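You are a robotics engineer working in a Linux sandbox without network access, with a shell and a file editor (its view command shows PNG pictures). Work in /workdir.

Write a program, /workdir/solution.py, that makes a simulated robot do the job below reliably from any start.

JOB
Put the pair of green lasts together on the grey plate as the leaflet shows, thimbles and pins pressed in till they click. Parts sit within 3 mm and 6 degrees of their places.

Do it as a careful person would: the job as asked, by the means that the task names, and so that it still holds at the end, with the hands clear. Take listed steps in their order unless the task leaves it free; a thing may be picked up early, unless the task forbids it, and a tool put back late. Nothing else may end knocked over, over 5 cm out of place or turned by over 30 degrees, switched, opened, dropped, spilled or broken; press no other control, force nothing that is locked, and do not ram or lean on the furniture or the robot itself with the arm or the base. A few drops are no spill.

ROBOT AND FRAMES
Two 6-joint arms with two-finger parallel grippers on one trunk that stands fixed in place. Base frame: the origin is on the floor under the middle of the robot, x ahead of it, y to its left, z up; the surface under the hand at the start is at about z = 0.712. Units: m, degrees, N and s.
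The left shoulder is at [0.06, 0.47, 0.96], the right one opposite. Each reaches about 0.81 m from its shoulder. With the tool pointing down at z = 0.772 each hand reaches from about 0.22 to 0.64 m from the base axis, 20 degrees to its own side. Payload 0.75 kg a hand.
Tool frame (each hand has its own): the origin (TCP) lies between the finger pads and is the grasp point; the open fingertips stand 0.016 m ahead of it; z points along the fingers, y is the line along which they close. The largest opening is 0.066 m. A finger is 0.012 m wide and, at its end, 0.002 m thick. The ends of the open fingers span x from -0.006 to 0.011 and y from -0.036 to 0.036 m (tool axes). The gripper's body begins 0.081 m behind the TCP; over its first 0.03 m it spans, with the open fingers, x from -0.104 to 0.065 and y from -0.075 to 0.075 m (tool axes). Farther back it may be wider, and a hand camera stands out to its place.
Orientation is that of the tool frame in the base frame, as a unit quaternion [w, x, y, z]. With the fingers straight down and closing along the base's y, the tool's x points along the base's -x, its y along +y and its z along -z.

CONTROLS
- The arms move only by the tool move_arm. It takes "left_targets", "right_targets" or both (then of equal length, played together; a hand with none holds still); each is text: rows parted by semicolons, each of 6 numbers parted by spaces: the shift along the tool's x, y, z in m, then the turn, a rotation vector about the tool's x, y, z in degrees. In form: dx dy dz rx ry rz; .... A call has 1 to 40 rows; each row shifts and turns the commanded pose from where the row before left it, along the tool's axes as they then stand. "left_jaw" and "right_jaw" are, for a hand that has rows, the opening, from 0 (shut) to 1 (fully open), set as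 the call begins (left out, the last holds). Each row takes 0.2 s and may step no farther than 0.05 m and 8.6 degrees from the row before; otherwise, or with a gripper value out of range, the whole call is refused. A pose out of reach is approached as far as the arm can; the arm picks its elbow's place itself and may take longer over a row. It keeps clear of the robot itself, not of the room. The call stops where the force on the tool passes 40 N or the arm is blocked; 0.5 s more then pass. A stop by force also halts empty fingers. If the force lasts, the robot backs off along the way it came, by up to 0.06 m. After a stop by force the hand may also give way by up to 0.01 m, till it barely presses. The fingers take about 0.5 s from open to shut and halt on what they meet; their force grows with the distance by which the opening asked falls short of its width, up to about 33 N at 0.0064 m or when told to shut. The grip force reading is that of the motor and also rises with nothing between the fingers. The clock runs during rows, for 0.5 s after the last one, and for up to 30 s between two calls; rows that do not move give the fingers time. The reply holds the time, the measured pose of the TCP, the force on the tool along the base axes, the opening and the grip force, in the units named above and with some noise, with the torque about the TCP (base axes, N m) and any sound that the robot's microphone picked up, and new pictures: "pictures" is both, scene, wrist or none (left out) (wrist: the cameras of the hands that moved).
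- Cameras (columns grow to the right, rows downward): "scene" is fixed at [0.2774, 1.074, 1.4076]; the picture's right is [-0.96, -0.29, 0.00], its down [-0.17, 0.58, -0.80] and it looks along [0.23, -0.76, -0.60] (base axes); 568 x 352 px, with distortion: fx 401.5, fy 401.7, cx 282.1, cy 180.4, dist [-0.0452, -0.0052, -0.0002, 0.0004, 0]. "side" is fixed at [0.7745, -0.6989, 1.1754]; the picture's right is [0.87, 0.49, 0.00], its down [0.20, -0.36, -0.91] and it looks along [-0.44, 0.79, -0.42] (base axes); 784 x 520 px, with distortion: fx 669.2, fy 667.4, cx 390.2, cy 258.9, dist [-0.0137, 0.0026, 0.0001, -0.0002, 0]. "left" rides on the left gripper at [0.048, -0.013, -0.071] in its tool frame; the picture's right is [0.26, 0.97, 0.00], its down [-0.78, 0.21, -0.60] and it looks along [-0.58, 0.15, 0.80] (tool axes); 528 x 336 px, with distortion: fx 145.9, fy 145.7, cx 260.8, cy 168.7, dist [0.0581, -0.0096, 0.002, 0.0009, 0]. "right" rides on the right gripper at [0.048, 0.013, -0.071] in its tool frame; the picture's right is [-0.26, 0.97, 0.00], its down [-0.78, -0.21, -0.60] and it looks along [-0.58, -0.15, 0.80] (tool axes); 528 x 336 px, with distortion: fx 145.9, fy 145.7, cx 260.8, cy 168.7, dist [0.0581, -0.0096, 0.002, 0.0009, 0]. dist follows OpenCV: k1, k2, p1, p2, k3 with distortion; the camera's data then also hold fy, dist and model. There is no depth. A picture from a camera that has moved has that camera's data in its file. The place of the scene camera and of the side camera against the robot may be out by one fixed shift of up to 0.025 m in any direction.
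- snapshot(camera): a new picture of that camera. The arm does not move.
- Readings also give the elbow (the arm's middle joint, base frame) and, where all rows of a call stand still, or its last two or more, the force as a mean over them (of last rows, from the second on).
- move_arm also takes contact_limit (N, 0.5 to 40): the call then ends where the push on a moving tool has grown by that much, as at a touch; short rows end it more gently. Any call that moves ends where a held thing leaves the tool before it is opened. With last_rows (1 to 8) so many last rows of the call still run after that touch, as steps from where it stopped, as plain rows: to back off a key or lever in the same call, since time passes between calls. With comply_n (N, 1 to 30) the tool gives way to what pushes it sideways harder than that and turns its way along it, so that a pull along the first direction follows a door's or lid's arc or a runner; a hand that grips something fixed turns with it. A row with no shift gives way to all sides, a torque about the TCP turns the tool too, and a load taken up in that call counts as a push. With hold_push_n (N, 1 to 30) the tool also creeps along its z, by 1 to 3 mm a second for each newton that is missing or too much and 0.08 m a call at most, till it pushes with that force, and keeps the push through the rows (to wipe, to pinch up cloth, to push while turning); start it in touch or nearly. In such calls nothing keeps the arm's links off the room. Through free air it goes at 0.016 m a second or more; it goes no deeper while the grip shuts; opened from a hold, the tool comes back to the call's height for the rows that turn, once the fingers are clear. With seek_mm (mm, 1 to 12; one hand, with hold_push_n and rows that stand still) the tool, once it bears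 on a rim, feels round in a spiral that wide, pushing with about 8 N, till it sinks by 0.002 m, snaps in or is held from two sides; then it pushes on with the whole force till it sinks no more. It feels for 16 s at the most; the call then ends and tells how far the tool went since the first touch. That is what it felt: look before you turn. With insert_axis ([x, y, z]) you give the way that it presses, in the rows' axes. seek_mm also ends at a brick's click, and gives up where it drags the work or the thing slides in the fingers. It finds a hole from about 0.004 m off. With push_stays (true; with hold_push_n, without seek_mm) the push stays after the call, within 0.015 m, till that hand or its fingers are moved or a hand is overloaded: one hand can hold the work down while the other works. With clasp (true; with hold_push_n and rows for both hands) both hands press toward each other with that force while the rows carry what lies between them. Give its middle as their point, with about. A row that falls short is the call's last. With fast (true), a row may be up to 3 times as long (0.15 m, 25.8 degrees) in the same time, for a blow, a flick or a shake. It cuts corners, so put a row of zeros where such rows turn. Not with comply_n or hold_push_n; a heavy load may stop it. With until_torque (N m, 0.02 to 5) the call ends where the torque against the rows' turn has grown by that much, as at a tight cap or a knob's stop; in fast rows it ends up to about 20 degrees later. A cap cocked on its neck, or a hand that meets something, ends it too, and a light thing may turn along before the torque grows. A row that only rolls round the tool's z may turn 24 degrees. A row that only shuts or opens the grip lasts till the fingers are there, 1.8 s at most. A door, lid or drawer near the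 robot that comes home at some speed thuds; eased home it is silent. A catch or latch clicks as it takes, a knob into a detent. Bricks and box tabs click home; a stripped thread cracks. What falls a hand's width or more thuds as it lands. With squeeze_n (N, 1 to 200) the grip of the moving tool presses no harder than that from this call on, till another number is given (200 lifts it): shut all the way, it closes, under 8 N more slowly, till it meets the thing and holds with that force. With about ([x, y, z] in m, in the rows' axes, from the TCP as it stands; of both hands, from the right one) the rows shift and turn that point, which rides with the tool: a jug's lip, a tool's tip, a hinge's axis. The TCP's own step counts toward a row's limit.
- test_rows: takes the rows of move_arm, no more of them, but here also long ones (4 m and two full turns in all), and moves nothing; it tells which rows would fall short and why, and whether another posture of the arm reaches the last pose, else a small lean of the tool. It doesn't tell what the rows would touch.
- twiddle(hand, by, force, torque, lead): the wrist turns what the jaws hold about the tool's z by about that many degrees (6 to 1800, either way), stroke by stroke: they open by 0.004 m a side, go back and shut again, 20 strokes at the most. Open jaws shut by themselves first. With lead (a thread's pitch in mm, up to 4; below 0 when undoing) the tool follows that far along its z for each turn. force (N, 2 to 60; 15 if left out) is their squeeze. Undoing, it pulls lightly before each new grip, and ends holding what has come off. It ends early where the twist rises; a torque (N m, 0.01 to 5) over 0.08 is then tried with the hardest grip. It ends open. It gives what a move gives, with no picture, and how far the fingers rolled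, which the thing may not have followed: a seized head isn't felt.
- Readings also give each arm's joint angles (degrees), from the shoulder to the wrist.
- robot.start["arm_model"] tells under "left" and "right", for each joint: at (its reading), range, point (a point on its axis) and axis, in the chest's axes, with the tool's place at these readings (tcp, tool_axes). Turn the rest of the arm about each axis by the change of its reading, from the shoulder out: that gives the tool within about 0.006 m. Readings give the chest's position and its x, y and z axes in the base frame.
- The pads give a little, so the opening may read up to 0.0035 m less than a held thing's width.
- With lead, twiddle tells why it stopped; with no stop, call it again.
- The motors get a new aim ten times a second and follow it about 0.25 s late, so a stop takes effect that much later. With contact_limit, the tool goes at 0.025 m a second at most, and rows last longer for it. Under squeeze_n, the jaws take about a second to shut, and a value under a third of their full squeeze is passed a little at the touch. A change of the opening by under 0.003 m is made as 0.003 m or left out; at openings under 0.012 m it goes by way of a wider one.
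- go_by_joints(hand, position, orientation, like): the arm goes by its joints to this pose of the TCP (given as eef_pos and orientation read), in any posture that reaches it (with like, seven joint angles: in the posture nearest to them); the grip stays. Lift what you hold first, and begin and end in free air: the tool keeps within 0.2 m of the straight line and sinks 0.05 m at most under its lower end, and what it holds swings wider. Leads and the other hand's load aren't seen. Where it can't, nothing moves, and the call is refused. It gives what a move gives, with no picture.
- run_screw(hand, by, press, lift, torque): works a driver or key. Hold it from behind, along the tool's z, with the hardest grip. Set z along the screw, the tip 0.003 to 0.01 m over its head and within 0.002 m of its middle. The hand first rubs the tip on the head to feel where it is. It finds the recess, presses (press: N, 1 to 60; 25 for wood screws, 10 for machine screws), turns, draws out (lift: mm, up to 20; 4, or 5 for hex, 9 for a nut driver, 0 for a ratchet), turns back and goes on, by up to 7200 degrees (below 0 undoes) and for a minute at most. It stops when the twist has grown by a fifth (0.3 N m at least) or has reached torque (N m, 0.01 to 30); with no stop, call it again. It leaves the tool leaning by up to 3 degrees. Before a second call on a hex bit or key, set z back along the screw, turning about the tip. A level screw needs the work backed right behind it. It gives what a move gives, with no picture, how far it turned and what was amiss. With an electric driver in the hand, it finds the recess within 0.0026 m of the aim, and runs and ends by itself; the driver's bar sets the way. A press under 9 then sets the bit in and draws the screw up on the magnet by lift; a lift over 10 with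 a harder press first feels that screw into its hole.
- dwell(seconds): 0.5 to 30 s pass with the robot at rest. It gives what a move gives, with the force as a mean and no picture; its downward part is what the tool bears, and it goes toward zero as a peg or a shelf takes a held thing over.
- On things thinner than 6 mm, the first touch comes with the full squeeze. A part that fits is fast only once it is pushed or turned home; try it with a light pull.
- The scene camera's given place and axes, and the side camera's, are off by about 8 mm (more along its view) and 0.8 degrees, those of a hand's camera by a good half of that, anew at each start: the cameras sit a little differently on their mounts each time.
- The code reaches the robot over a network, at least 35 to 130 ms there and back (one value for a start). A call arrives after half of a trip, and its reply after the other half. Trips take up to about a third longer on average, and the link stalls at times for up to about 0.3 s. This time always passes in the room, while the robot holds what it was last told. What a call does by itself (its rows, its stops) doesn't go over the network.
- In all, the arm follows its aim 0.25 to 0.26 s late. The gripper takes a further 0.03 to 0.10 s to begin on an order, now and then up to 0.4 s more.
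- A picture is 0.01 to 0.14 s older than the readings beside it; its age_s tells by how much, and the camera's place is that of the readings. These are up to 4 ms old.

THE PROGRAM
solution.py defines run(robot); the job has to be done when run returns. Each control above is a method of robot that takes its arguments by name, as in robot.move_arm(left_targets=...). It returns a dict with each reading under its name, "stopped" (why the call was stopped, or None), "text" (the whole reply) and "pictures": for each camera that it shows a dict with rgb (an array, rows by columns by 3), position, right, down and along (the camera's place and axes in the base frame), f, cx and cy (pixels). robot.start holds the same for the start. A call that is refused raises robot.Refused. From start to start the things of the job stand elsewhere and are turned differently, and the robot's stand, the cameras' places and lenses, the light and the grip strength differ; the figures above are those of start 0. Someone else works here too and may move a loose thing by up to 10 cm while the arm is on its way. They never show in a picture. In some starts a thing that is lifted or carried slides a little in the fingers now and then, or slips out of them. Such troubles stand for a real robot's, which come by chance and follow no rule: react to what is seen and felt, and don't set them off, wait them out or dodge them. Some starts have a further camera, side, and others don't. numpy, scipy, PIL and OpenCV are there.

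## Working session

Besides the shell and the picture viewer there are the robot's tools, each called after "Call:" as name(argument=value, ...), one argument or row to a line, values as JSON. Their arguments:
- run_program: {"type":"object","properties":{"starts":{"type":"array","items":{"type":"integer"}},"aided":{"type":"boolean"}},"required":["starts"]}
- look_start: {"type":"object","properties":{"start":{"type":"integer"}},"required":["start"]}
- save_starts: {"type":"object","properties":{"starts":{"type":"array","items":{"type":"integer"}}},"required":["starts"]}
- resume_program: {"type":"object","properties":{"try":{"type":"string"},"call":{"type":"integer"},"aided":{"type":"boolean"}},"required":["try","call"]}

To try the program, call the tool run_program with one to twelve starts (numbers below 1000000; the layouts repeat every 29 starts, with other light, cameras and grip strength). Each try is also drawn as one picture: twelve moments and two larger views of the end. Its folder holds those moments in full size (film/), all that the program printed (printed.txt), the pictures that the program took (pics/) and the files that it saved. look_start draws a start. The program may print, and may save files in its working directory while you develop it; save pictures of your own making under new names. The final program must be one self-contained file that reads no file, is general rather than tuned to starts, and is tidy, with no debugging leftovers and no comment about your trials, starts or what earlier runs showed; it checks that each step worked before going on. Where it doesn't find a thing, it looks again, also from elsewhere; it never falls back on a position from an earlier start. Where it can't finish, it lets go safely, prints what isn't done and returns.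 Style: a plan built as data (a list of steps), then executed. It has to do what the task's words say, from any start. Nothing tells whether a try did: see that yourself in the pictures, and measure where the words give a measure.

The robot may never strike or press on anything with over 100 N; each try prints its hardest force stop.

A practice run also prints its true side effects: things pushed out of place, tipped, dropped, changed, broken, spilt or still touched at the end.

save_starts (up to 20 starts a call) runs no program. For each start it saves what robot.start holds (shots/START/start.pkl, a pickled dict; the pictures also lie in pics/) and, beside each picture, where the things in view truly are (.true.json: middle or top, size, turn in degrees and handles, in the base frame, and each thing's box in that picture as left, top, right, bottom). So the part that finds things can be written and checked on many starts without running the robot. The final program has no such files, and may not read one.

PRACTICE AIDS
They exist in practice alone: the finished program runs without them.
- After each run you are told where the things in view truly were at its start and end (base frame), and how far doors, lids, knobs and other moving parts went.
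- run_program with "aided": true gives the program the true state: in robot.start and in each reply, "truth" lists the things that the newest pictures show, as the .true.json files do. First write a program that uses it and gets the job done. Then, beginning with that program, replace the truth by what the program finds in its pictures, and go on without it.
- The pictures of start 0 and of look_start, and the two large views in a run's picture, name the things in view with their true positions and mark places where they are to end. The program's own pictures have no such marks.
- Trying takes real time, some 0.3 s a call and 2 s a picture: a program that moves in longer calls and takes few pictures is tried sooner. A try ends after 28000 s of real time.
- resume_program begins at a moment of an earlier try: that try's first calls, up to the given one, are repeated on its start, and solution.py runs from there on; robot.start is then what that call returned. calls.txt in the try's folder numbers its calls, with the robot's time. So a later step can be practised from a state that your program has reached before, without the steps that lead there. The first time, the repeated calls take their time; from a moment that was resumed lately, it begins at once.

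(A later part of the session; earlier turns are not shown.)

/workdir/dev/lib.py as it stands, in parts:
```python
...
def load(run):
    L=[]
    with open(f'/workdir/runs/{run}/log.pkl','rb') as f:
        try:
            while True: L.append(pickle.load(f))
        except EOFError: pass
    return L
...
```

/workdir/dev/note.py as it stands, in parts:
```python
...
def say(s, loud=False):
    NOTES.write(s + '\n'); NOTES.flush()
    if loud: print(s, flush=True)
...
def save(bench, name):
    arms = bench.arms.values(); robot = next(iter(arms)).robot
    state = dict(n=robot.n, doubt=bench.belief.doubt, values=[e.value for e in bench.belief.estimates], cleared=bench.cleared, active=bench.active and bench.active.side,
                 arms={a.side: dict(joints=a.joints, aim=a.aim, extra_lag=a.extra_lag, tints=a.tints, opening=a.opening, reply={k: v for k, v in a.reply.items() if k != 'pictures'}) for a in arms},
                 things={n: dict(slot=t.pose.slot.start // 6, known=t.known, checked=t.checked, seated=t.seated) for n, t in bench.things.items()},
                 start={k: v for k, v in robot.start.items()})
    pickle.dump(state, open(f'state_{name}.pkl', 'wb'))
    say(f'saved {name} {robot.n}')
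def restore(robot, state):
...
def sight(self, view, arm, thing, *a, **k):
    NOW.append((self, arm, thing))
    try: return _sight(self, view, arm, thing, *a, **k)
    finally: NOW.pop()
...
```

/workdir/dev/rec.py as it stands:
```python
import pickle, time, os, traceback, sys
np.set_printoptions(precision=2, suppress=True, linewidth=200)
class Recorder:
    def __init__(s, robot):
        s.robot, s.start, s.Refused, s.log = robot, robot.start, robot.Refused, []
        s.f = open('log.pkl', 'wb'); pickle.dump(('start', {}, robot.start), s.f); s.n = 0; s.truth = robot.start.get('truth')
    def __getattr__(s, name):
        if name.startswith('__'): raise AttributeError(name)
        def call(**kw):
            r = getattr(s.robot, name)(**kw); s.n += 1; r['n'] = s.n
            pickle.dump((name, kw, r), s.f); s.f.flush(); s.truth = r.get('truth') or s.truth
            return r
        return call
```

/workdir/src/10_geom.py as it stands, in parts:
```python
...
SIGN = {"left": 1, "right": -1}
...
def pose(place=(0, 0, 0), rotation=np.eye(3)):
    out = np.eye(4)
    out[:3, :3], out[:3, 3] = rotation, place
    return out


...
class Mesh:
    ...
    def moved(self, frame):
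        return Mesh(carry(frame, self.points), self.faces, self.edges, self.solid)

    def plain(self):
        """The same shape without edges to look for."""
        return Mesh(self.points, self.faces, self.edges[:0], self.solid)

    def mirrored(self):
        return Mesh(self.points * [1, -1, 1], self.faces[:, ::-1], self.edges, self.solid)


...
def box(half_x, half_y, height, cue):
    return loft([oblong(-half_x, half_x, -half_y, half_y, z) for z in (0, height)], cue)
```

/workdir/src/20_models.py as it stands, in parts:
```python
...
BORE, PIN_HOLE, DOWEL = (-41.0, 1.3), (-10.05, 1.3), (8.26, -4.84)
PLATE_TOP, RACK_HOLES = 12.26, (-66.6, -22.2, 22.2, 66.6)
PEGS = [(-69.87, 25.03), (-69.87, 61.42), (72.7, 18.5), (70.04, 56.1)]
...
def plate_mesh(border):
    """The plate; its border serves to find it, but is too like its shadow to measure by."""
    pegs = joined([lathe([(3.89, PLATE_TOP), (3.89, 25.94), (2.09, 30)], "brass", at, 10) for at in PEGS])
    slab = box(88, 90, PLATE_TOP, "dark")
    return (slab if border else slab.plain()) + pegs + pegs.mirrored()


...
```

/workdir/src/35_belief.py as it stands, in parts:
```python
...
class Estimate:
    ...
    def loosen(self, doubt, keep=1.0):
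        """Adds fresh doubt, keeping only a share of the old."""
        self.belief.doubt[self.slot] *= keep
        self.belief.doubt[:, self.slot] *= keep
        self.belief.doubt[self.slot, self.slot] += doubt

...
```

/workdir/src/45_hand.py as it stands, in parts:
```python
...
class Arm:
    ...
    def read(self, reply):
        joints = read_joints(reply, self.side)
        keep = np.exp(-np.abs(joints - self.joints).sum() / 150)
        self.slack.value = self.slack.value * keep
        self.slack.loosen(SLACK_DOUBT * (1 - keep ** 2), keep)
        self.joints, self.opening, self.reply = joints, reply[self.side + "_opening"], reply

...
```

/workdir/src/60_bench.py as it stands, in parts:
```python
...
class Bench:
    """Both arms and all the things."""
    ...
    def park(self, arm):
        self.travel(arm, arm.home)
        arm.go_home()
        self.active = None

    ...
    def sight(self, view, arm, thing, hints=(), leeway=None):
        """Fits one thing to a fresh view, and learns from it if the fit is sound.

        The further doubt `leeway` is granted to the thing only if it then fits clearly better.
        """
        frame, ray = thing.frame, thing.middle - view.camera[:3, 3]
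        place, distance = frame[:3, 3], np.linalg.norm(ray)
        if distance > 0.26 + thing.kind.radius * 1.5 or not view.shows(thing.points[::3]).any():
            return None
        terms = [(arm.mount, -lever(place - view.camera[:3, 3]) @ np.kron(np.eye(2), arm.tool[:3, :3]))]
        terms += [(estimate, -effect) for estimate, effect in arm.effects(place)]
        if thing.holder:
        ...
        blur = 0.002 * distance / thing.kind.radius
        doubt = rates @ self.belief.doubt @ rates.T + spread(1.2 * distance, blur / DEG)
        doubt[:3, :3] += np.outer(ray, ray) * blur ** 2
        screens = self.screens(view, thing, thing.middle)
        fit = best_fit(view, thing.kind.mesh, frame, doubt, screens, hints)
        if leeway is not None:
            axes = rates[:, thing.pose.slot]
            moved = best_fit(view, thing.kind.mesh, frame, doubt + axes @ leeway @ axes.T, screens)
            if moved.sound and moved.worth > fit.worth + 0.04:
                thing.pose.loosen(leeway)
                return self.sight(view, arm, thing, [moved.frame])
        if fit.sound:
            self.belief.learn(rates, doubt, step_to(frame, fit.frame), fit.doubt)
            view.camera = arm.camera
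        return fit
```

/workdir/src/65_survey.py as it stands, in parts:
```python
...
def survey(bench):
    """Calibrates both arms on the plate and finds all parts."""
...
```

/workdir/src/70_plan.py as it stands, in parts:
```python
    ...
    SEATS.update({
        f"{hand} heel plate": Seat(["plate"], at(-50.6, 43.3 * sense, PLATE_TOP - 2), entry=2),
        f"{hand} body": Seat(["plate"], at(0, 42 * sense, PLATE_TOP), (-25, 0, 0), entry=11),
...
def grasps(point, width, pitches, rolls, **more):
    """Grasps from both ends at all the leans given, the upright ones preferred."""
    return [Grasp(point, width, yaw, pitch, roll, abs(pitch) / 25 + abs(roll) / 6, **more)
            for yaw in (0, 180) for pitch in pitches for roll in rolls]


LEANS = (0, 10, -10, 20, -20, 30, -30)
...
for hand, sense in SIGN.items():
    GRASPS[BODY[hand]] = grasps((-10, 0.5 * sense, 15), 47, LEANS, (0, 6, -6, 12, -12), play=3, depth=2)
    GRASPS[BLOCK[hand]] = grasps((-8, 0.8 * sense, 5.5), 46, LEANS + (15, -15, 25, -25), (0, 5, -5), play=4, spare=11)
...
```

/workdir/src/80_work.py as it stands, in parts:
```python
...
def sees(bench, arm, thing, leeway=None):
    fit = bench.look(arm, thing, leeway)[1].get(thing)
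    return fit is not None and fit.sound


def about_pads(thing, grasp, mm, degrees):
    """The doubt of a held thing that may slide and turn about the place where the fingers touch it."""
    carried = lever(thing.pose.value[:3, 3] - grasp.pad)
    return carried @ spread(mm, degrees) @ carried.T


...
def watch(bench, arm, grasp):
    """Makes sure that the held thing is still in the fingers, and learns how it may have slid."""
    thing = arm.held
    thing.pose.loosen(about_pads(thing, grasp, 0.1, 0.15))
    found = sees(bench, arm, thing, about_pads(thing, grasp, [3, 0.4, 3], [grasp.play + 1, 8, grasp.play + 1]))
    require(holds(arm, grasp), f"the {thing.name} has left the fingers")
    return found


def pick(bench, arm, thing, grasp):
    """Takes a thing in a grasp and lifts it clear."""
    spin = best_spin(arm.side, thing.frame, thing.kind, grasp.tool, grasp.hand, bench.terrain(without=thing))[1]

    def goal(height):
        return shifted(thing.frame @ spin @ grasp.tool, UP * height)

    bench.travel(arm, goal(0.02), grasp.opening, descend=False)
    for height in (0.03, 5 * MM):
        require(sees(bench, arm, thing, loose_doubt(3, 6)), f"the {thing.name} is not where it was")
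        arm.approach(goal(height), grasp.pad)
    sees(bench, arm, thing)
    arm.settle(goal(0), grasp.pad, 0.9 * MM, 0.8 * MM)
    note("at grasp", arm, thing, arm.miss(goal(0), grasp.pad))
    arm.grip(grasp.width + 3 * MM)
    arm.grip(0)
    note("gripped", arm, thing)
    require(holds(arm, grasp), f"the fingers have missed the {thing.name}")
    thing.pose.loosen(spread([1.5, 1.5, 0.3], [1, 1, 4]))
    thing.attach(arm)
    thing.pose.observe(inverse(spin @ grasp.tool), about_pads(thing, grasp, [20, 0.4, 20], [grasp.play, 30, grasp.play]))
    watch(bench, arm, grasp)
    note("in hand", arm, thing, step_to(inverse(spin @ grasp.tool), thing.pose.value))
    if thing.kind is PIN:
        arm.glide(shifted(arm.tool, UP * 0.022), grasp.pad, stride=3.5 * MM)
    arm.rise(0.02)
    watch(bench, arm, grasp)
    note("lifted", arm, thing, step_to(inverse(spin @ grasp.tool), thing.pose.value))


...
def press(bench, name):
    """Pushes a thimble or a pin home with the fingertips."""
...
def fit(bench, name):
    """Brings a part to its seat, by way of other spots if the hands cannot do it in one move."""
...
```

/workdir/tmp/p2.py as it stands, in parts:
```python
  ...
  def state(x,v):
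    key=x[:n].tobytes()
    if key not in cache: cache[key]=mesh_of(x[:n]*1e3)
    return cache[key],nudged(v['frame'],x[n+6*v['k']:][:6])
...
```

View /workdir/tmp/g.png

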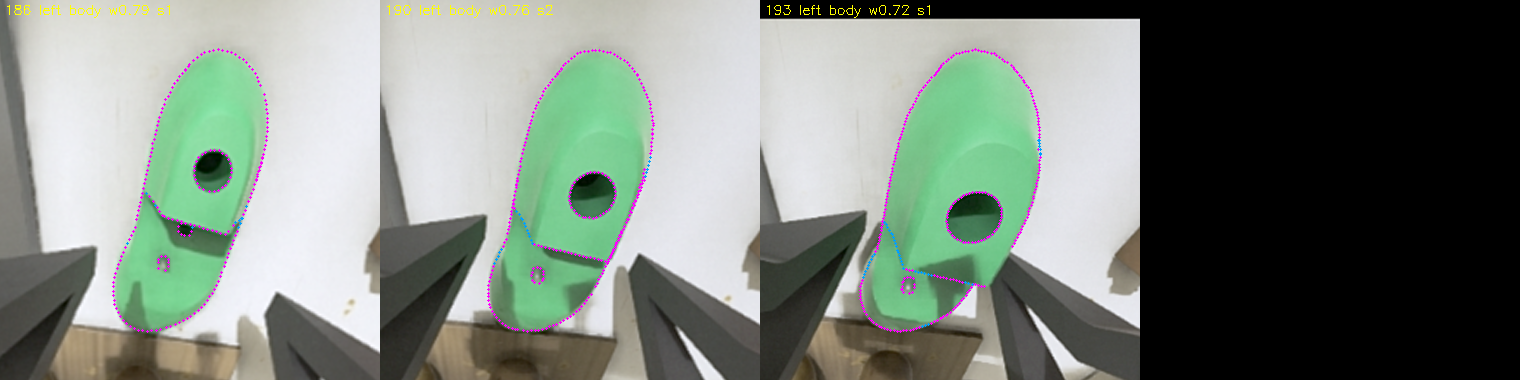

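```bash
cd /workdir && cat > dev/ed.py <<'E'
def sub(f,a,b):
    f='/workdir/'+f; s=open(f).read(); assert s.count(a)==1,(f,s.count(a),a); open(f,'w').write(s.replace(a,b))
E
python3 - <<'E'
exec(open('/workdir/dev/ed.py').read())
sub('src/70_plan.py','grasps((-10, 0.5 * sense, 15), 47, LEANS','grasps((-10, 1.5 * sense, 15), 52, LEANS')
sub('src/20_models.py','''    slab = box(88, 90, PLATE_TOP, "dark")
    return (slab if border else slab.plain()) + pegs + pegs.mirrored()''','''    slab = box(88, 90, PLATE_TOP, "dark") if border else box(88, 90, POCKET_FLOOR, "dark").plain()
    return slab + pegs + pegs.mirrored()''')
sub('src/20_models.py','PLATE_TOP, RACK_HOLES = 12.26, (','PLATE_TOP, POCKET_FLOOR, RACK_HOLES = 12.26, 10.1, (')
sub('src/70_plan.py','PLATE_TOP - 2), entry=2)','POCKET_FLOOR), entry=2.2)')
sub('src/60_bench.py','''            if moved.sound and moved.worth > fit.worth + 0.04:
                thing.pose.loosen(leeway)
                return self.sight(view, arm, thing, [moved.frame])
        if fit.sound:''','''            if moved.sound and moved.worth > fit.worth + 0.08:
                thing.pose.loosen(leeway)
                return self.sight(view, arm, thing, [moved.frame])
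        if fit.sound and (leeway is None or not thing.holder):''')
sub('src/60_bench.py','''        The further doubt `leeway` is granted to the thing only if it then fits clearly better.''','''        The further doubt `leeway` is granted only if the thing then fits clearly better. Otherwise a held
        thing looks as it did before, and teaches nothing.''')
sub('src/80_work.py','''    thing.pose.loosen(about_pads(thing, grasp, 0.1, 0.15))
''','')
sub('src/80_work.py','''[20, 0.4, 20], [grasp.play, 30, grasp.play]))
    watch(bench, arm, grasp)''','''[20, 35 * grasp.width, 20], [grasp.play, 30, grasp.play]))
    sees(bench, arm, thing)''')
E
cat > dev/mk.py <<'E'
# mk.py RUN STATE : writes dev/state.py
import sys,pickle,base64,zlib
run,name=sys.argv[1:3]; st=pickle.load(open(f'/workdir/runs/{run}/state_{name}.pkl','rb'))
if 'start' not in st: st['start']=pickle.load(open(f'/workdir/runs/{run}/log.pkl','rb'))[2]
st['start']=dict(st['start']); st['start']['pictures']={k:{a:b for a,b in p.items() if a!='rgb'} for k,p in st['start']['pictures'].items()}
open('/workdir/dev/state.py','w').write('import base64,zlib\nSTATE=pickle.loads(zlib.decompress(base64.b64decode(%r)))\n'%base64.b64encode(zlib.compress(pickle.dumps(st))))
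print('call',st['n'])
E
cat > dev/m1.py <<'E'
def run(robot):
    robot = Recorder(robot)
    try:
        if 'STATE' in globals(): b = restore(robot, STATE)
        else: b = Bench(robot); survey(b); save(b, 'survey')
        for n in TODO:
            for h in SIGN:
                fit(b, f'{h} {n}')
                if n in ('thimble', 'pin'): press(b, f'{h} {n}')
            save(b, n.split()[0])
        fit(b, 'tie')
        b.park(b.active)
    except Exception:
        say(traceback.format_exc(), True)
E
python3 dev/mk.py 015_start3 heel; echo "TODO=['body','thimble','block','pin']" > dev/todo.py; python3 dev/build.py dev/rec.py dev/note.py dev/state.py dev/todo.py dev/m1.py
```

```text
call 167
1690 lines
```

Call:
resume_program(
  try="015_start3",
  call=167,
  aided=true,
)

```text
start 3: the program ran to its end; ended at 1623 s after 657 calls; force stops 0; side effects: none; picture: runs/016_start3/film.png
truly, at the start (base frame, m): heel plate middle [0.532, 0.302, 0.718], turned 38.0 degrees; left last body middle [0.432, 0.222, 0.744], turned -8.0 degrees; left instep block middle [0.367, 0.307, 0.727], turned -5.0 degrees; heel plate middle [0.483, -0.145, 0.718], turned 170.0 degrees; right last body middle [0.46, -0.068, 0.744], turned 1.0 degrees; right instep block middle [0.383, -0.161, 0.727], turned 1.0 degrees; pair tie middle [0.449, 0.364, 0.734], turned -1.0 degrees; steel thimble middle [0.42, -0.358, 0.719], turned 112.0 degrees; brass pin middle [0.457, -0.267, 0.745], turned -90.0 degrees; steel thimble middle [0.337, -0.236, 0.719], turned -152.0 degrees; brass pin middle [0.501, -0.267, 0.745], turned -90.0 degrees; tie rest middle [0.449, 0.364, 0.723], turned -1.0 degrees; heel strap middle [0.356, 0.454, 0.765],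 turned to 0.0 degrees (shut 0.0, open 150.0); right shoe last middle [0.407, 0.453, 0.748], turned -2.0 degrees; right lasted sandal middle [0.407, 0.451, 0.747], turned -2.0 degrees; pairing plate middle [0.454, 0.07, 0.727], turned -90.0 degrees
truly, at the end (base frame, m): heel plate middle [0.403, 0.112, 0.728], turned -1.0 degrees; left last body middle [0.453, 0.11, 0.755], turned -2.0 degrees; left instep block middle [0.462, 0.111, 0.771], turned -2.0 degrees; heel plate middle [0.404, 0.026, 0.728], turned 0.0 degrees; right last body middle [0.454, 0.027, 0.756], turned 0.0 degrees; right instep block middle [0.463, 0.026, 0.771], turned 0.0 degrees; pair tie middle [0.413, 0.068, 0.788], turned -89.0 degrees; steel thimble middle [0.413, 0.026, 0.774], turned 137.0 degrees; brass pin middle [0.444, 0.111, 0.782], turned -111.0 degrees; steel thimble middle [0.413, 0.112, 0.774], turned -132.0 degrees; brass pin middle [0.444, 0.026, 0.798], turned -41.0 degrees; heel strap middle [0.356, 0.454, 0.765], turned to 0.0 degrees (shut 0.0, open 150.0); right shoe last middle [0.407, 0.453, 0.748], turned -2.0 degrees; heel strap middle [0.356, 0.535, 0.765], turned to 0.0 degrees (shut 0.0, open 150.0); right lasted sandal middle [0.407, 0.451, 0.747], turned -2.0 degrees; tie rest middle [0.449, 0.364, 0.723], turned -2.0 degrees
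truly, parts that move: heel strap turns from 0 (shut) to 150 (open) degrees: 0 at the start, 0 to 0 on the way, 0 at the end; heel strap turns from 0 (shut) to 150 (open) degrees: 0 at the start, 0 to 0 on the way, 0 at the end; heel strap turns from 0 (shut) to 150 (open) degrees: 0 at the start, 0 to 0 on the way, 0 at the end; heel strap turns from 0 (shut) to 150 (open) degrees: 0 at the start, 0 to 0 on the way, 0 at the end
```

```bash
cd /workdir; cut -c1-150 runs/016_start3/notes.txt
```

```text
 184 == left body cost 0.1 seat l op 66.0 F [-8  4  0]  T [508 239 744] y-6 t0 est [513.6 239.5 743.6] y-6 t0
 194 at grasp       l op 66.0 F [-5  4  2] d -0.5 -0.2 0.0 | 0.1 0.1 0.0  T [508 239 744] y-6 t0 est [513.9 239.9 743.7] y-6 t0
 196 gripped        l op 52.3 F [-4  2  1]  T [509 238 744] y-6 t0 est [513.9 239.9 743.7] y-6 t0
 197 in hand        l op 52.3 F [-5  2  1] d 1.8 0.5 -0.9 | -0.2 0.3 0.1  T [509 238 744] y-6 t0 est [514.8 239.  743.8] y-7 t0
 199 lifted         l op 52.3 F [ 7 -3 -6] d 1.7 0.5 -0.9 | -0.2 0.3 0.1  T [508 239 760] y-6 t0 est [513.5 239.1 760.7] y-6 t0
 207 hover          l op 52.3 F [-7  7  1] d 1.3 -0.0 0.8 | -0.2 -0.1 0.2  T [453 111 768] y0 t0 est [457.  112.1 768.6] y-1 t0
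 212 hover          l op 52.3 F [-1  0 -6] d 0.3 -0.5 0.3 | -0.1 -0.0 -0.2  T [454 112 769] y0 t0 est [458.  112.9 769.1] y-0 t0
 220 down, short 0.6 l op 52.1 F [-7  7  6] d 0.3 0.8 -0.1 | 0.1 0.0 0.1  T [454 111 756] y0 t0 est [458.  111.5 756.1] y-1 t0
 221 seen down      l op 52.1 F [-7  6  6] d -0.4 0.7 -0.0 | 0.1 0.1 0.2  T [454 111 756] y0 t0 est [458.6 111.6 756. ] y-1 t0
 222 let go         l op 60.1 F [-8  6  2]  T [454 110 756] y0 t0 est [458.6 111.6 756. ] y-1 t0
 229 verified True  l op 66.0 F [-9  8 -1] d 0.1 0.9 -0.2 | 0.2 -0.4 0.0  T [454 110 756] y0 t0 est [458.4 111.5 756.1] y-0 t0
 235 == right body cost 2.0 seat r op 66.0 F [-7 -8 -1]  T [460 -68 744] y1 t0 est [463.2 -69.  743.4] y0 t0
 249 at grasp       r op 66.0 F [1 3 2] d -0.7 0.5 0.4 | 0.2 -0.0 0.1  T [460 -68 744] y1 t0 est [462.8 -70.2 743.4] y-0 t0
 251 gripped        r op 52.4 F [-1 -3  3]  T [459 -69 744] y0 t0 est [462.8 -70.2 743.4] y-0 t0
 252 in hand        r op 52.4 F [-2 -3  3] d 0.1 -0.7 -1.4 | 0.3 -0.1 0.1  T [459 -69 744] y0 t0 est [462.2 -72.  743.3] y-1 t1
 254 lifted         r op 52.4 F [ 6  7 -5] d 0.1 -0.7 -1.4 | 0.3 -0.1 0.1  T [458 -70 761] y1 t0 est [461.5 -73.1 760.6] y-1 t1
 265 hover          r op 52.3 F [ -6 -11   0] d 0.8 -0.5 1.7 | -0.0 -0.1 -0.0  T [453  28 767] y1 t1 est [456.9  27.1 767.5] y-0 t0
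 268 hover          r op 52.3 F [-1 -2 -6] d -0.0 0.2 -0.2 | 0.2 -0.1 0.1  T [454  27 769] y1 t1 est [457.7  26.5 769.4] y-1 t0
 274 down, short 1.9 r op 52.3 F [-7 -9  5] d -0.7 -1.2 -1.4 | -0.4 0.1 0.1  T [455  28 756] y1 t1 est [458.3  27.6 757.2] y-1 t1
 275 seen down      r op 52.3 F [ -7 -10   4] d -0.9 -0.7 -0.4 | -0.3 0.1 0.2  T [455  28 756] y1 t1 est [458.4  27.  756.3] y-1 t0
 276 let go         r op 60.3 F [ -7 -11   2]  T [455  28 756] y1 t0 est [458.4  27.  756.3] y-1 t0
 283 verified True  r op 66.0 F [ 6  7 -1] d -1.2 -1.7 -0.3 | 0.1 -0.4 -0.5  T [455  28 756] y1 t0 est [459.1  28.3 756.1] y0 t0
saved body 283
 289 == left thimble cost 0.4 seat r op 66.0 F [2 1 2]  T [ 337 -236  719] y-152 t86 est [ 338.5 -235.2  718.7] y-54 t85
 305 at grasp       r op 21.8 F [-4 -3  2] d -0.4 -0.5 -0.4 | 0.1 0.1 0.1  T [ 337 -236  719] y-152 t86 est [ 338.3 -235.3  718.7] y-54 t85
 307 gripped        r op 9.7 F [-3 -1  6]  T [ 339 -234  719] y-153 t86 est [ 338.3 -235.3  718.7] y-54 t85
 308 in hand        r op 9.7 F [-3 -2  5] d 0.7 0.0 -0.1 | -0.1 0.0 0.0  T [ 339 -234  719] y-153 t86 est [ 339.8 -234.7  718.8] y-53 t85
 310 lifted         r op 9.7 F [ 5  3 -4] d 0.7 0.0 -0.1 | -0.1 0.0 0.1  T [ 341 -234  739] y-153 t86 est [ 341.7 -234.3  739.6] y-48 t85
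 317 hover          r op 9.7 F [1 2 1] d 0.9 0.2 -2.0 | 0.1 -0.1 0.0  T [412 111 807] y-129 t1 est [417.5 112.  807.8] y30 t0
 319 hover          r op 9.7 F [-2 -7  2] d 0.3 -0.2 0.4 | -0.0 -0.1 0.0  T [413 111 805] y-129 t1 est [418.1 112.3 805.4] y30 t0
 329 down, short 0.5 r op 9.7 F [-3 -8  4] d -0.5 0.2 -0.0 | 0.1 -0.0 0.0  T [413 111 794] y-129 t1 est [418.8 112.  794.9] y30 t0
 330 seen down      r op 9.7 F [-3 -6  4] d -0.4 0.1 0.3 | 0.1 -0.0 0.1  T [413 111 794] y-129 t1 est [418.8 111.9 794.6] y30 t0
 331 let go         r op 19.8 F [-2 -7  3]  T [413 111 775] y-130 t0 est [418.8 111.9 794.6] y30 t0
 337 verified True  r op 65.8 F [2 3 2] d -0.2 -0.3 -1.3 | -1.5 0.0 0.0  T [413 111 775] y-130 t0 est [418.6 112.5 776. ] y29 t1
 350 touch 1.6      l op 7.0 F [ 2 -1  7] d -0.2 0.6 -1.6 | 0.1 0.1 0.1  T [413 112 775] y-130 t1 est [418.4 112.3 776. ] y29 t1
 351 bear           l op 7.0 F [ 3 -3 10] d -0.3 0.8 -1.5 | 0.1 0.2 0.2  T [413 111 775] y-130 t1 est [418.4 112.3 776. ] y29 t1
 352 bear           l op 7.0 F [ 2 -3  8] d -0.5 1.0 -1.5 | 0.2 0.2 0.2  T [413 111 775] y-130 t1 est [418.4 112.3 776. ] y29 t1
 353 bear           l op 6.9 F [ 1 -1 10] d -0.5 0.7 -0.8 | 0.2 0.3 0.3  T [413 112 774] y-131 t0 est [418.4 112.3 776. ] y29 t1
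 354 bear           l op 7.0 F [ 4 -1 10] d -0.5 0.6 -0.8 | 0.1 0.4 0.3  T [413 112 774] y-131 t0 est [418.4 112.3 776. ] y29 t1
 355 bear           l op 7.0 F [ 2 -3 12] d -0.5 0.6 -0.8 | 0.1 0.4 0.3  T [413 112 774] y-131 t0 est [418.4 112.3 776. ] y29 t1
 356 bear           l op 7.0 F [ 4 -4 16] d -0.6 0.7 -0.8 | 0.2 0.5 0.3  T [413 112 774] y-131 t0 est [418.4 112.3 776. ] y29 t1
 357 bear           l op 7.0 F [ 4 -4 18] d -0.6 0.6 -0.7 | 0.4 0.6 0.3  T [414 112 774] y-131 t0 est [418.4 112.3 776. ] y29 t1
 358 bear           l op 7.0 F [-1  1 18] d -0.6 0.6 -0.7 | 0.4 0.6 0.3  T [414 111 774] y-131 t0 est [418.4 112.3 776. ] y29 t1
 359 bear           l op 7.0 F [ 2 -2 19] d -0.6 0.6 -0.7 | 0.4 0.6 0.3  T [414 111 774] y-131 t0 est [418.4 112.3 776. ] y29 t1
 360 bear           l op 7.0 F [ 3 -2 22] d -0.6 0.7 -0.7 | 0.5 0.7 0.3  T [414 111 774] y-131 t0 est [418.4 112.3 776. ] y29 t1
 366 verified True  l op 66.0 F [-4  4  2] d -0.5 0.3 -0.6 | -0.8 1.1 0.0  T [414 112 774] y-130 t0 est [418.5 112.3 775.3] y29 t1
 372 == right thimble cost 3.7 relay r op 65.8 F [-3 -1  2]  T [ 420 -358  719] y112 t86 est [ 419.6 -359.1  718.7] y-150 t85
 384 at grasp       r op 22.7 F [3 2 6] d -0.2 -0.6 0.2 | -0.0 -0.0 -0.3  T [ 420 -358  719] y112 t86 est [ 419.9 -359.7  718.7] y-152 t85
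 386 gripped        r op 9.9 F [0 0 2]  T [ 420 -358  719] y112 t87 est [ 419.9 -359.7  718.7] y-152 t85
 387 in hand        r op 9.9 F [-1  0  1] d -0.2 -0.3 -0.6 | 0.0 -0.7 -0.0  T [ 420 -358  719] y112 t87 est [ 419.6 -358.9  718.9] y-152 t86
 389 lifted         r op 9.9 F [ 6  2 -4] d -0.2 -0.3 -0.7 | 0.0 -0.7 -0.0  T [ 420 -357  740] y112 t87 est [ 420.  -357.9  739.7] y-152 t86
 398 hover          r op 9.9 F [2 2 2] d 0.1 0.6 0.2 | -0.1 0.1 0.2  T [361 -87 723] y21 t86 est [363.3 -86.1 721. ] y72 t85
 399 down, short 0.0 r op 9.9 F [-4 -5  2] d -0.2 0.7 0.5 | 0.1 0.0 0.1  T [361 -87 720] y22 t86 est [363.5 -86.2 718.2] y72 t85
 400 seen down      r op 9.9 F [-4 -5  2] d -0.6 -0.0 0.6 | 0.1 0.1 0.1  T [362 -86 720] y22 t86 est [364.  -85.5 718.1] y72 t85
 401 let go         r op 19.9 F [-4 -6  2]  T [363 -85 719] y50 t86 est [364.  -85.5 718.1] y72 t85
 408 == right thimble cost 0.2 seat l op 66.0 F [0 2 2]  T [363 -85 719] y50 t86 est [365.  -83.2 718.1] y73 t85
 421 at grasp       l op 21.8 F [ 4 -7 -5] d -0.3 0.4 -0.0 | 0.1 -0.1 0.1  T [363 -85 719] y50 t86 est [365.9 -83.7 718.1] y71 t85
 423 gripped        l op 9.7 F [  4 -10  -1]  T [363 -85 719] y50 t86 est [365.9 -83.7 718.1] y71 t85
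 424 in hand        l op 9.7 F [ 2 -9  0] d 1.2 -0.0 0.2 | -0.0 -0.2 -0.0  T [363 -85 719] y50 t86 est [365.6 -83.6 718.2] y71 t86
 426 lifted         l op 9.7 F [  5 -11  -5] d 1.3 -0.0 0.1 | -0.0 -0.2 -0.0  T [362 -85 740] y51 t86 est [365.4 -84.1 739.8] y71 t86
 433 hover          l op 9.7 F [0 0 2] d 0.4 -0.2 0.4 | -0.2 -0.3 0.1  T [415  27 804] y133 t1 est [418.6  27.5 805.5] y-90 t0
 441 down, short 0.8 l op 9.7 F [-1  0  5] d -0.7 2.2 -0.3 | 0.1 -0.2 0.4  T [416  25 794] y133 t0 est [419.7  25.1 795.3] y-90 t0
 442 seen down      l op 9.7 F [0 0 4] d -0.7 1.6 -0.3 | 0.2 -0.3 0.6  T [416  25 794] y133 t0 est [419.9  25.1 795.3] y-90 t1
 443 let go         l op 19.8 F [ 0 -2  4]  T [415  26 775] y137 t0 est [419.9  25.1 795.3] y-90 t1
 449 verified True  l op 65.8 F [-3  3  1] d -0.2 0.3 -1.5 | 1.1 1.3 0.0  T [415  26 775] y137 t0 est [419.2  25.9 776.2] y-90 t2
 459 touch 1.4      l op 8.1 F [ 2 -3  6] d -0.6 0.8 -1.4 | 0.2 0.3 -0.3  T [415  25 775] y138 t0 est [419.3  25.9 776.2] y-90 t2
 460 bear           l op 8.1 F [-3  4  8] d -0.7 0.6 -1.4 | 0.3 0.2 -0.3  T [415  25 775] y138 t1 est [419.3  25.9 776.2] y-90 t2
 461 bear           l op 8.2 F [ 5 -6 13] d -0.9 0.6 -1.2 | 0.3 0.3 -0.3  T [415  25 775] y138 t1 est [419.3  25.9 776.2] y-90 t2
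 462 bear           l op 8.3 F [ 7 -7 13] d -1.0 0.5 -1.1 | 0.4 0.4 -0.3  T [415  25 775] y138 t1 est [419.3  25.9 776.2] y-90 t2
 463 bear           l op 8.2 F [-1  2 13] d -0.7 0.5 -1.1 | 0.4 0.2 -0.4  T [415  25 775] y138 t1 est [419.3  25.9 776.2] y-90 t2
 464 bear           l op 8.2 F [-2  3 12] d -0.6 0.5 -1.1 | 0.4 0.2 -0.3  T [415  25 775] y138 t1 est [419.3  25.9 776.2] y-90 t2
 465 bear           l op 8.2 F [-2  1 13] d -0.6 0.5 -1.1 | 0.4 0.2 -0.3  T [415  25 775] y138 t1 est [419.3  25.9 776.2] y-90 t2
 466 bear           l op 8.5 F [ 4 -5 14] d -1.3 0.4 -1.2 | 0.5 0.3 -0.3  T [415  25 775] y138 t1 est [419.3  25.9 776.2] y-90 t2
 467 bear           l op 8.2 F [ 4 -5 14] d -0.8 0.2 -0.4 | 0.6 0.2 -0.3  T [415  25 774] y138 t0 est [419.3  25.9 776.2] y-90 t2
 468 bear           l op 8.3 F [ 5 -6 17] d -0.8 0.2 -0.3 | 0.6 0.2 -0.3  T [415  25 774] y138 t0 est [419.3  25.9 776.2] y-90 t2
 469 bear           l op 8.3 F [ 3 -4 18] d -0.8 0.2 -0.3 | 0.8 0.4 -0.3  T [415  25 774] y138 t0 est [419.3  25.9 776.2] y-90 t2
 475 verified True  l op 65.8 F [-11  11   0] d -0.7 0.6 -0.3 | 1.6 1.9 0.0  T [415  25 774] y138 t0 est [419.6  25.6 775.1] y-90 t3
saved thimble 475
 480 == left block cost 0.1 seat l op 65.8 F [-3  2  2]  T [367 307 727] y-5 t0 est [371.6 308.8 727.2] y-4 t1
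 488 at grasp       l op 56.8 F [1 0 3] d 0.1 -0.1 0.5 | -0.1 -0.2 -0.1  T [367 307 727] y-5 t0 est [371.9 309.  727.2] y-5 t1
 490 gripped        l op 42.9 F [2 0 2]  T [367 306 727] y-4 t0 est [371.9 309.  727.2] y-5 t1
 491 in hand        l op 42.9 F [2 0 3] d 1.1 -0.6 -1.4 | -0.2 0.5 0.3  T [367 306 727] y-4 t0 est [372.  308.  727.3] y-5 t1
 493 lifted         l op 42.6 F [ 3 -1 -5] d 1.1 -0.6 -1.4 | -0.2 0.5 0.3  T [367 306 746] y-4 t1 est [371.4 307.2 745.8] y-5 t1
 500 hover          l op 42.5 F [ 1 -2  2] d -2.4 1.0 -1.1 | -0.3 -0.2 0.2  T [465 110 783] y-1 t0 est [468.3 111.  782.8] y-1 t0
 502 hover          l op 42.5 F [10 -8 -4] d -0.2 -0.8 -0.6 | 0.0 0.0 -0.3  T [462 112 782] y-1 t1 est [465.8 112.6 782.2] y-1 t1
 507 hover          l op 42.4 F [-8  7  1] d -0.3 0.2 0.6 | -0.1 -0.0 -0.3  T [462 111 780] y-1 t1 est [465.7 111.5 781. ] y-1 t0
 511 down, short 0.5 l op 42.4 F [0 1 3] d -0.3 -0.2 0.0 | 0.1 -0.0 0.1  T [462 111 772] y-1 t1 est [465.7 111.9 772.6] y-2 t1
 512 seen down      l op 42.4 F [-3  3  3] d -1.2 2.8 -4.6 | 0.8 8.0 7.2  T [462 111 772] y-1 t1 est [465.6 109.3 776.9] y-9 t8
 513 let go         l op 54.3 F [-2  2  2]  T [462 111 771] y-1 t0 est [465.6 109.3 776.9] y-9 t8
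 520 verified True  l op 66.0 F [-10   8   0] d -4.1 2.8 -7.3 | -0.3 13.3 8.7  T [462 111 771] y-1 t0 est [466.1 108.3 781.2] y-10 t13
 526 == right block cost 2.0 seat r op 65.8 F [0 0 3]  T [ 383 -161  727] y1 t0 est [ 382.7 -161.9  726.9] y-1 t0
 540 at grasp       r op 56.8 F [ 2  4 -5] d 0.1 -0.3 -0.6 | -0.2 0.0 0.3  T [ 383 -161  727] y1 t0 est [ 383.1 -161.1  727. ] y0 t0
 542 gripped        r op 42.0 F [3 5 0]  T [ 382 -161  727] y0 t0 est [ 383.1 -161.1  727. ] y0 t0
 543 in hand        r op 42.0 F [2 4 0] d 0.5 0.3 0.6 | 0.5 0.3 0.2  T [ 382 -161  727] y0 t0 est [ 383.  -160.7  726.9] y-0 t0
 545 lifted         r op 42.0 F [ 3  5 -6] d 0.5 0.3 0.6 | 0.5 0.2 0.2  T [ 382 -160  747] y0 t0 est [ 382.2 -159.9  746.9] y-0 t1
 554 hover          r op 42.0 F [-3 -4  2] d -3.4 -1.4 -4.0 | -0.4 0.2 0.3  T [467  28 785] y1 t0 est [470.8  27.9 785.1] y0 t1
 558 hover          r op 42.0 F [-4 -6  3] d -0.6 -0.5 -1.4 | -0.3 -0.1 0.1  T [463  27 782] y1 t0 est [467.7  26.9 782.5] y0 t1
 563 hover          r op 42.0 F [ 5  9 -4] d -0.6 -0.2 -0.7 | 0.1 -0.2 -0.1  T [463  27 781] y1 t0 est [467.4  26.6 781.8] y0 t1
 567 down, short 0.5 r op 41.9 F [1 3 4] d -0.0 -0.3 0.0 | 0.0 0.0 0.1  T [463  27 772] y1 t0 est [466.8  26.7 772.1] y0 t1
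 568 seen down      r op 41.9 F [2 2 2] d -0.4 0.2 0.2 | 0.1 0.1 0.1  T [463  27 771] y1 t0 est [466.9  26.4 771.9] y0 t1
 569 let go         r op 54.0 F [-3 -6  2]  T [463  27 771] y1 t0 est [466.9  26.4 771.9] y0 t1
 577 verified True  r op 65.9 F [-2 -4  0] d -2.3 -0.8 -1.1 | 0.1 5.8 -1.9  T [463  27 771] y1 t0 est [467.   27.2 773.7] y2 t5
saved block 577
 581 == left pin cost 1.4 seat r op 65.9 F [ 0 -1  2]  T [ 457 -267  745] y-90 t0 est [ 458.  -267.7  745.9] y-8 t0
 591 at grasp       r op 25.9 F [-6 -2  3] d 0.1 0.4 -0.2 | 0.1 0.1 -0.3  T [ 457 -267  745] y-90 t0 est [ 457.9 -267.1  745.9] y-8 t0
 593 gripped        r op 11.4 F [-6 -1  2]  T [ 457 -267  746] y-90 t1 est [ 457.9 -267.1  745.9] y-8 t0
 594 in hand        r op 11.4 F [-5 -2  2] d -0.6 0.1 -0.0 | -0.2 -0.1 0.2  T [ 457 -267  746] y-90 t1 est [ 458.6 -266.7  745.8] y-8 t0
 605 lifted         r op 11.4 F [ 3  0 -4] d -0.6 0.1 -0.0 | -0.2 -0.1 0.2  T [ 456 -271  784] y-90 t1 est [ 456.3 -269.9  784.6] y-8 t1
 612 hover          r op 11.4 F [0 2 2] d -0.3 0.7 -0.4 | 0.2 -0.3 0.1  T [444 109 819] y-116 t1 est [449.8 111.2 819.3] y-34 t2
 622 hover          r op 11.4 F [-3 -6  1] d -0.3 -0.2 0.9 | 0.1 0.2 0.3  T [443 110 818] y-116 t2 est [449.3 112.1 817.9] y-34 t2
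 625 down, short 24.2 r op 11.4 F [0 0 2] d -0.7 -1.6 -23.7 | -0.4 0.3 -0.2  T [444 111 816] y-115 t2 est [449.7 113.2 816.1] y-33 t2
 626 seen down      r op 11.4 F [1 3 1] d -0.5 -1.5 -23.8 | -0.4 0.3 -0.1  T [444 111 816] y-115 t2 est [449.7 113.1 816.1] y-33 t2
 627 let go         r op 20.4 F [ 0 -1  1]  T [443 111 800] y-110 t1 est [449.7 113.1 816.1] y-33 t2
 634 verified True  r op 65.7 F [ 0 -3 -4] d 1.4 0.2 -28.1 | -0.8 -1.9 0.0  T [443 111 800] y-110 t1 est [448.  111.8 800.4] y-34 t1
 660 touch 19.0     l op 0.0 F [-3  1  7] d -0.3 0.6 -19.0 | 0.3 0.1 0.1  T [444 110 791] y-110 t2 est [448.  111.4 800.4] y-34 t0
 661 bear           l op 0.0 F [1 0 7] d -0.3 0.5 -19.0 | 0.3 0.1 0.1  T [444 111 791] y-110 t2 est [448.  111.4 800.4] y-34 t0
 662 bear           l op 0.0 F [ 2 -1  8] d -0.5 0.8 -19.0 | 0.4 0.1 0.1  T [444 110 791] y-110 t2 est [448.  111.4 800.4] y-34 t0
 663 bear           l op 0.0 F [ 3 -4 12] d -1.2 1.2 -19.1 | 0.5 0.3 0.1  T [444 110 790] y-110 t3 est [448.  111.4 800.4] y-34 t0
 664 bear           l op 0.0 F [ 3 -1  9] d -0.3 0.0 -16.7 | 0.4 0.2 0.1  T [444 111 788] y-110 t1 est [448.  111.4 800.4] y-34 t0
 665 bear           l op 0.0 F [ 3 -1 10] d -0.0 -0.4 -15.6 | 0.4 0.1 0.0  T [444 111 787] y-110 t1 est [448.  111.4 800.4] y-34 t0
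 666 bear           l op 0.0 F [ 2 -1 10] d 0.2 -0.8 -14.4 | 0.4 0.2 0.1  T [444 111 786] y-110 t1 est [448.  111.4 800.4] y-34 t0
 667 bear           l op 0.0 F [-1  1  9] d 0.1 -0.8 -14.4 | 0.4 0.2 0.0  T [444 111 786] y-110 t1 est [448.  111.4 800.4] y-34 t0
 668 bear           l op 0.0 F [1 0 9] d -0.3 -0.5 -14.3 | 0.5 0.3 0.1  T [444 111 786] y-110 t1 est [448.  111.4 800.4] y-34 t0
 669 bear           l op 0.0 F [0 0 9] d -0.3 -0.5 -11.9 | 0.5 0.2 0.1  T [444 111 783] y-110 t1 est [448.  111.4 800.4] y-34 t0
 670 bear           l op 0.0 F [1 0 9] d -0.4 -0.3 -11.0 | 0.5 0.3 0.1  T [444 111 782] y-110 t1 est [448.  111.4 800.4] y-34 t0
 676 verified True  l op 66.0 F [-9  8  0] d 0.4 -0.1 -9.6 | 1.0 -1.3 0.0  T [444 111 782] y-110 t1 est [448.9 111.3 782.3] y-34 t1
 682 == right pin cost 0.5 seat r op 65.7 F [-1  0  3]  T [ 502 -267  745] y-90 t0 est [ 503.2 -268.4  746.2] y-4 t1
 691 at grasp       r op 26.7 F [0 0 2] d 0.6 -0.0 0.2 | 0.1 -0.2 0.0  T [ 502 -267  745] y-90 t0 est [ 503.  -268.7  746.1] y-3 t1
 693 gripped        r op 11.6 F [0 0 5]  T [ 502 -268  746] y-90 t1 est [ 503.  -268.7  746.1] y-3 t1
 694 in hand        r op 11.6 F [0 1 6] d -0.9 0.0 -0.8 | 0.0 -0.2 -0.0  T [ 502 -267  746] y-90 t1 est [ 503.2 -269.   746.1] y-3 t1
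 702 lifted         r op 11.6 F [-1 -1 -4] d -0.9 0.0 -0.8 | 0.0 -0.2 -0.0  T [ 503 -267  789] y-90 t1 est [ 503.8 -268.7  789.6] y-3 t1
 710 hover          r op 11.6 F [1 2 2] d -0.4 -1.3 -1.4 | -0.1 0.0 -0.0  T [444  28 819] y-42 t1 est [448.5  28.4 820.9] y46 t0
 714 hover          r op 11.6 F [-2 -3 -3] d -0.7 -1.3 -1.8 | -0.2 0.1 0.1  T [444  28 820] y-42 t1 est [448.8  28.4 821.3] y46 t0
 717 hover          r op 11.6 F [ 8 12 -1] d -0.7 -0.0 -0.7 | -0.2 0.0 0.1  T [445  26 819] y-42 t1 est [448.9  27.1 820.1] y46 t0
 726 hover          r op 11.6 F [ 8 11 -2] d 0.0 -0.6 -0.9 | -0.0 -0.0 -0.1  T [444  27 819] y-42 t1 est [448.2  27.8 820.4] y46 t0
 736 down, short 8.0 r op 11.6 F [-2 -4  4] d 0.0 0.4 -7.5 | 0.2 0.1 -0.2  T [444  26 799] y-41 t1 est [448.1  26.9 800.5] y46 t0
 737 seen down      r op 11.6 F [-3 -4  4] d -0.0 0.4 -7.2 | 0.3 0.1 -0.3  T [444  26 799] y-41 t1 est [448.2  26.9 800.2] y46 t0
 738 let go         r op 20.5 F [-1 -1  2]  T [444  26 799] y-41 t1 est [448.2  26.9 800.2] y46 t0
 744 verified True  r op 66.0 F [ 6 10 -1] d 1.7 -0.3 -26.5 | 0.3 -0.8 -0.0  T [444  26 799] y-41 t1 est [448.   26.9 799.6] y46 t1
 756 touch 26.3     l op 0.0 F [ 6 -7 -1] d -0.7 1.2 -26.3 | 0.2 0.4 0.1  T [444  25 798] y-41 t3 est [447.8  26.4 799.6] y46 t2
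 757 bear           l op 0.0 F [  9 -10   1] d -0.1 0.6 -26.1 | 0.1 0.3 0.1  T [444  25 799] y-41 t2 est [447.8  26.4 799.6] y46 t2
 758 bear           l op 0.0 F [  9 -10   0] d -0.1 0.6 -26.2 | 0.1 0.3 0.1  T [444  25 799] y-41 t2 est [447.8  26.4 799.6] y46 t2
 759 bear           l op 0.0 F [ 10 -10   1] d -0.1 0.7 -26.2 | 0.3 0.5 0.2  T [444  25 799] y-41 t2 est [447.8  26.4 799.6] y46 t2
 760 bear           l op 0.0 F [ 9 -9  1] d -0.2 0.9 -26.3 | 0.3 0.5 0.2  T [444  25 798] y-41 t2 est [447.8  26.4 799.6] y46 t2
 761 bear           l op 0.0 F [ 8 -9  2] d -0.5 1.1 -26.3 | 0.5 0.6 0.1  T [444  25 798] y-41 t2 est [447.8  26.4 799.6] y46 t2
 762 bear           l op 0.0 F [  8 -10   3] d -0.0 0.5 -26.2 | 0.6 0.7 0.2  T [444  25 798] y-41 t1 est [447.8  26.4 799.6] y46 t2
 763 bear           l op 0.0 F [ 7 -9  3] d -0.3 0.7 -26.1 | 0.7 0.8 0.2  T [444  25 798] y-41 t2 est [447.8  26.4 799.6] y46 t2
 764 bear           l op 0.0 F [-1  0  0] d 0.6 -0.4 -25.8 | 0.5 0.6 0.1  T [444  26 798] y-41 t0 est [447.8  26.4 799.6] y46 t2
 765 bear           l op 0.0 F [ 0  1 -1] d 1.2 -1.2 -25.8 | 0.3 0.5 -0.0  T [443  26 798] y-41 t1 est [447.8  26.4 799.6] y46 t2
 766 bear           l op 0.0 F [-1  1  0] d 0.9 -0.9 -26.0 | 0.5 0.5 -0.1  T [444  26 798] y-41 t0 est [447.8  26.4 799.6] y46 t2
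 772 verified True  l op 66.0 F [-8  9  0] d 0.7 -0.1 -25.2 | 1.0 -0.7 0.0  T [444  26 798] y-41 t0 est [448.1  26.1 798.6] y46 t1
saved pin 772
 777 == tie cost 0.1 seat l op 66.0 F [-7  2  0]  T [449 364 734] y-1 t0 est [454.7 363.6 733.1] y-2 t2
 788 at grasp       l op 30.0 F [ 2 -1  2] d 0.2 -0.8 -0.8 | -0.1 -0.0 -0.0  T [449 364 734] y-1 t0 est [453.7 364.4 733.1] y-2 t2
 790 gripped        l op 15.0 F [ 2 -1  7]  T [449 365 734] y-2 t0 est [453.7 364.4 733.1] y-2 t2
 791 in hand        l op 15.0 F [ 2 -1  8] d -1.1 -0.1 -0.7 | -0.2 -0.9 0.1  T [449 365 734] y-2 t0 est [454.2 365.2 733. ] y-2 t2
 793 lifted         l op 15.0 F [-2  0 -4] d -1.1 -0.1 -0.7 | -0.2 -0.9 0.1  T [449 365 755] y-2 t0 est [454.6 365.2 753.8] y-2 t2
 800 hover          l op 15.0 F [ 2 -1  0] d -0.1 -0.6 -1.5 | -0.1 -0.1 0.0  T [413  69 813] y-89 t2 est [417.7  69.9 813.4] y-90 t0
 802 hover          l op 15.0 F [ 2 -1  2] d 0.4 0.3 0.5 | -0.1 -0.1 0.0  T [412  68 811] y-89 t2 est [417.1  69.  811.4] y-90 t0
 814 down, short 1.6 l op 15.0 F [-4  5  5] d -0.6 0.0 -1.1 | 0.1 -0.0 -0.1  T [413  68 788] y-89 t1 est [418.1  69.4 788.5] y-89 t0
 815 seen down      l op 15.0 F [-4  4  5] d -0.6 -0.0 -0.6 | 0.1 -0.0 -0.0  T [413  68 788] y-89 t1 est [418.1  69.4 788. ] y-90 t0
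 816 let go         l op 23.9 F [1 0 2]  T [413  68 788] y-89 t0 est [418.1  69.4 788. ] y-90 t0
 822 verified True  l op 65.7 F [-9  9 -2] d -0.3 0.3 -0.1 | 0.2 -1.2 -0.0  T [413  68 788] y-89 t0 est [417.8  69.1 787.5] y-90 t1
```

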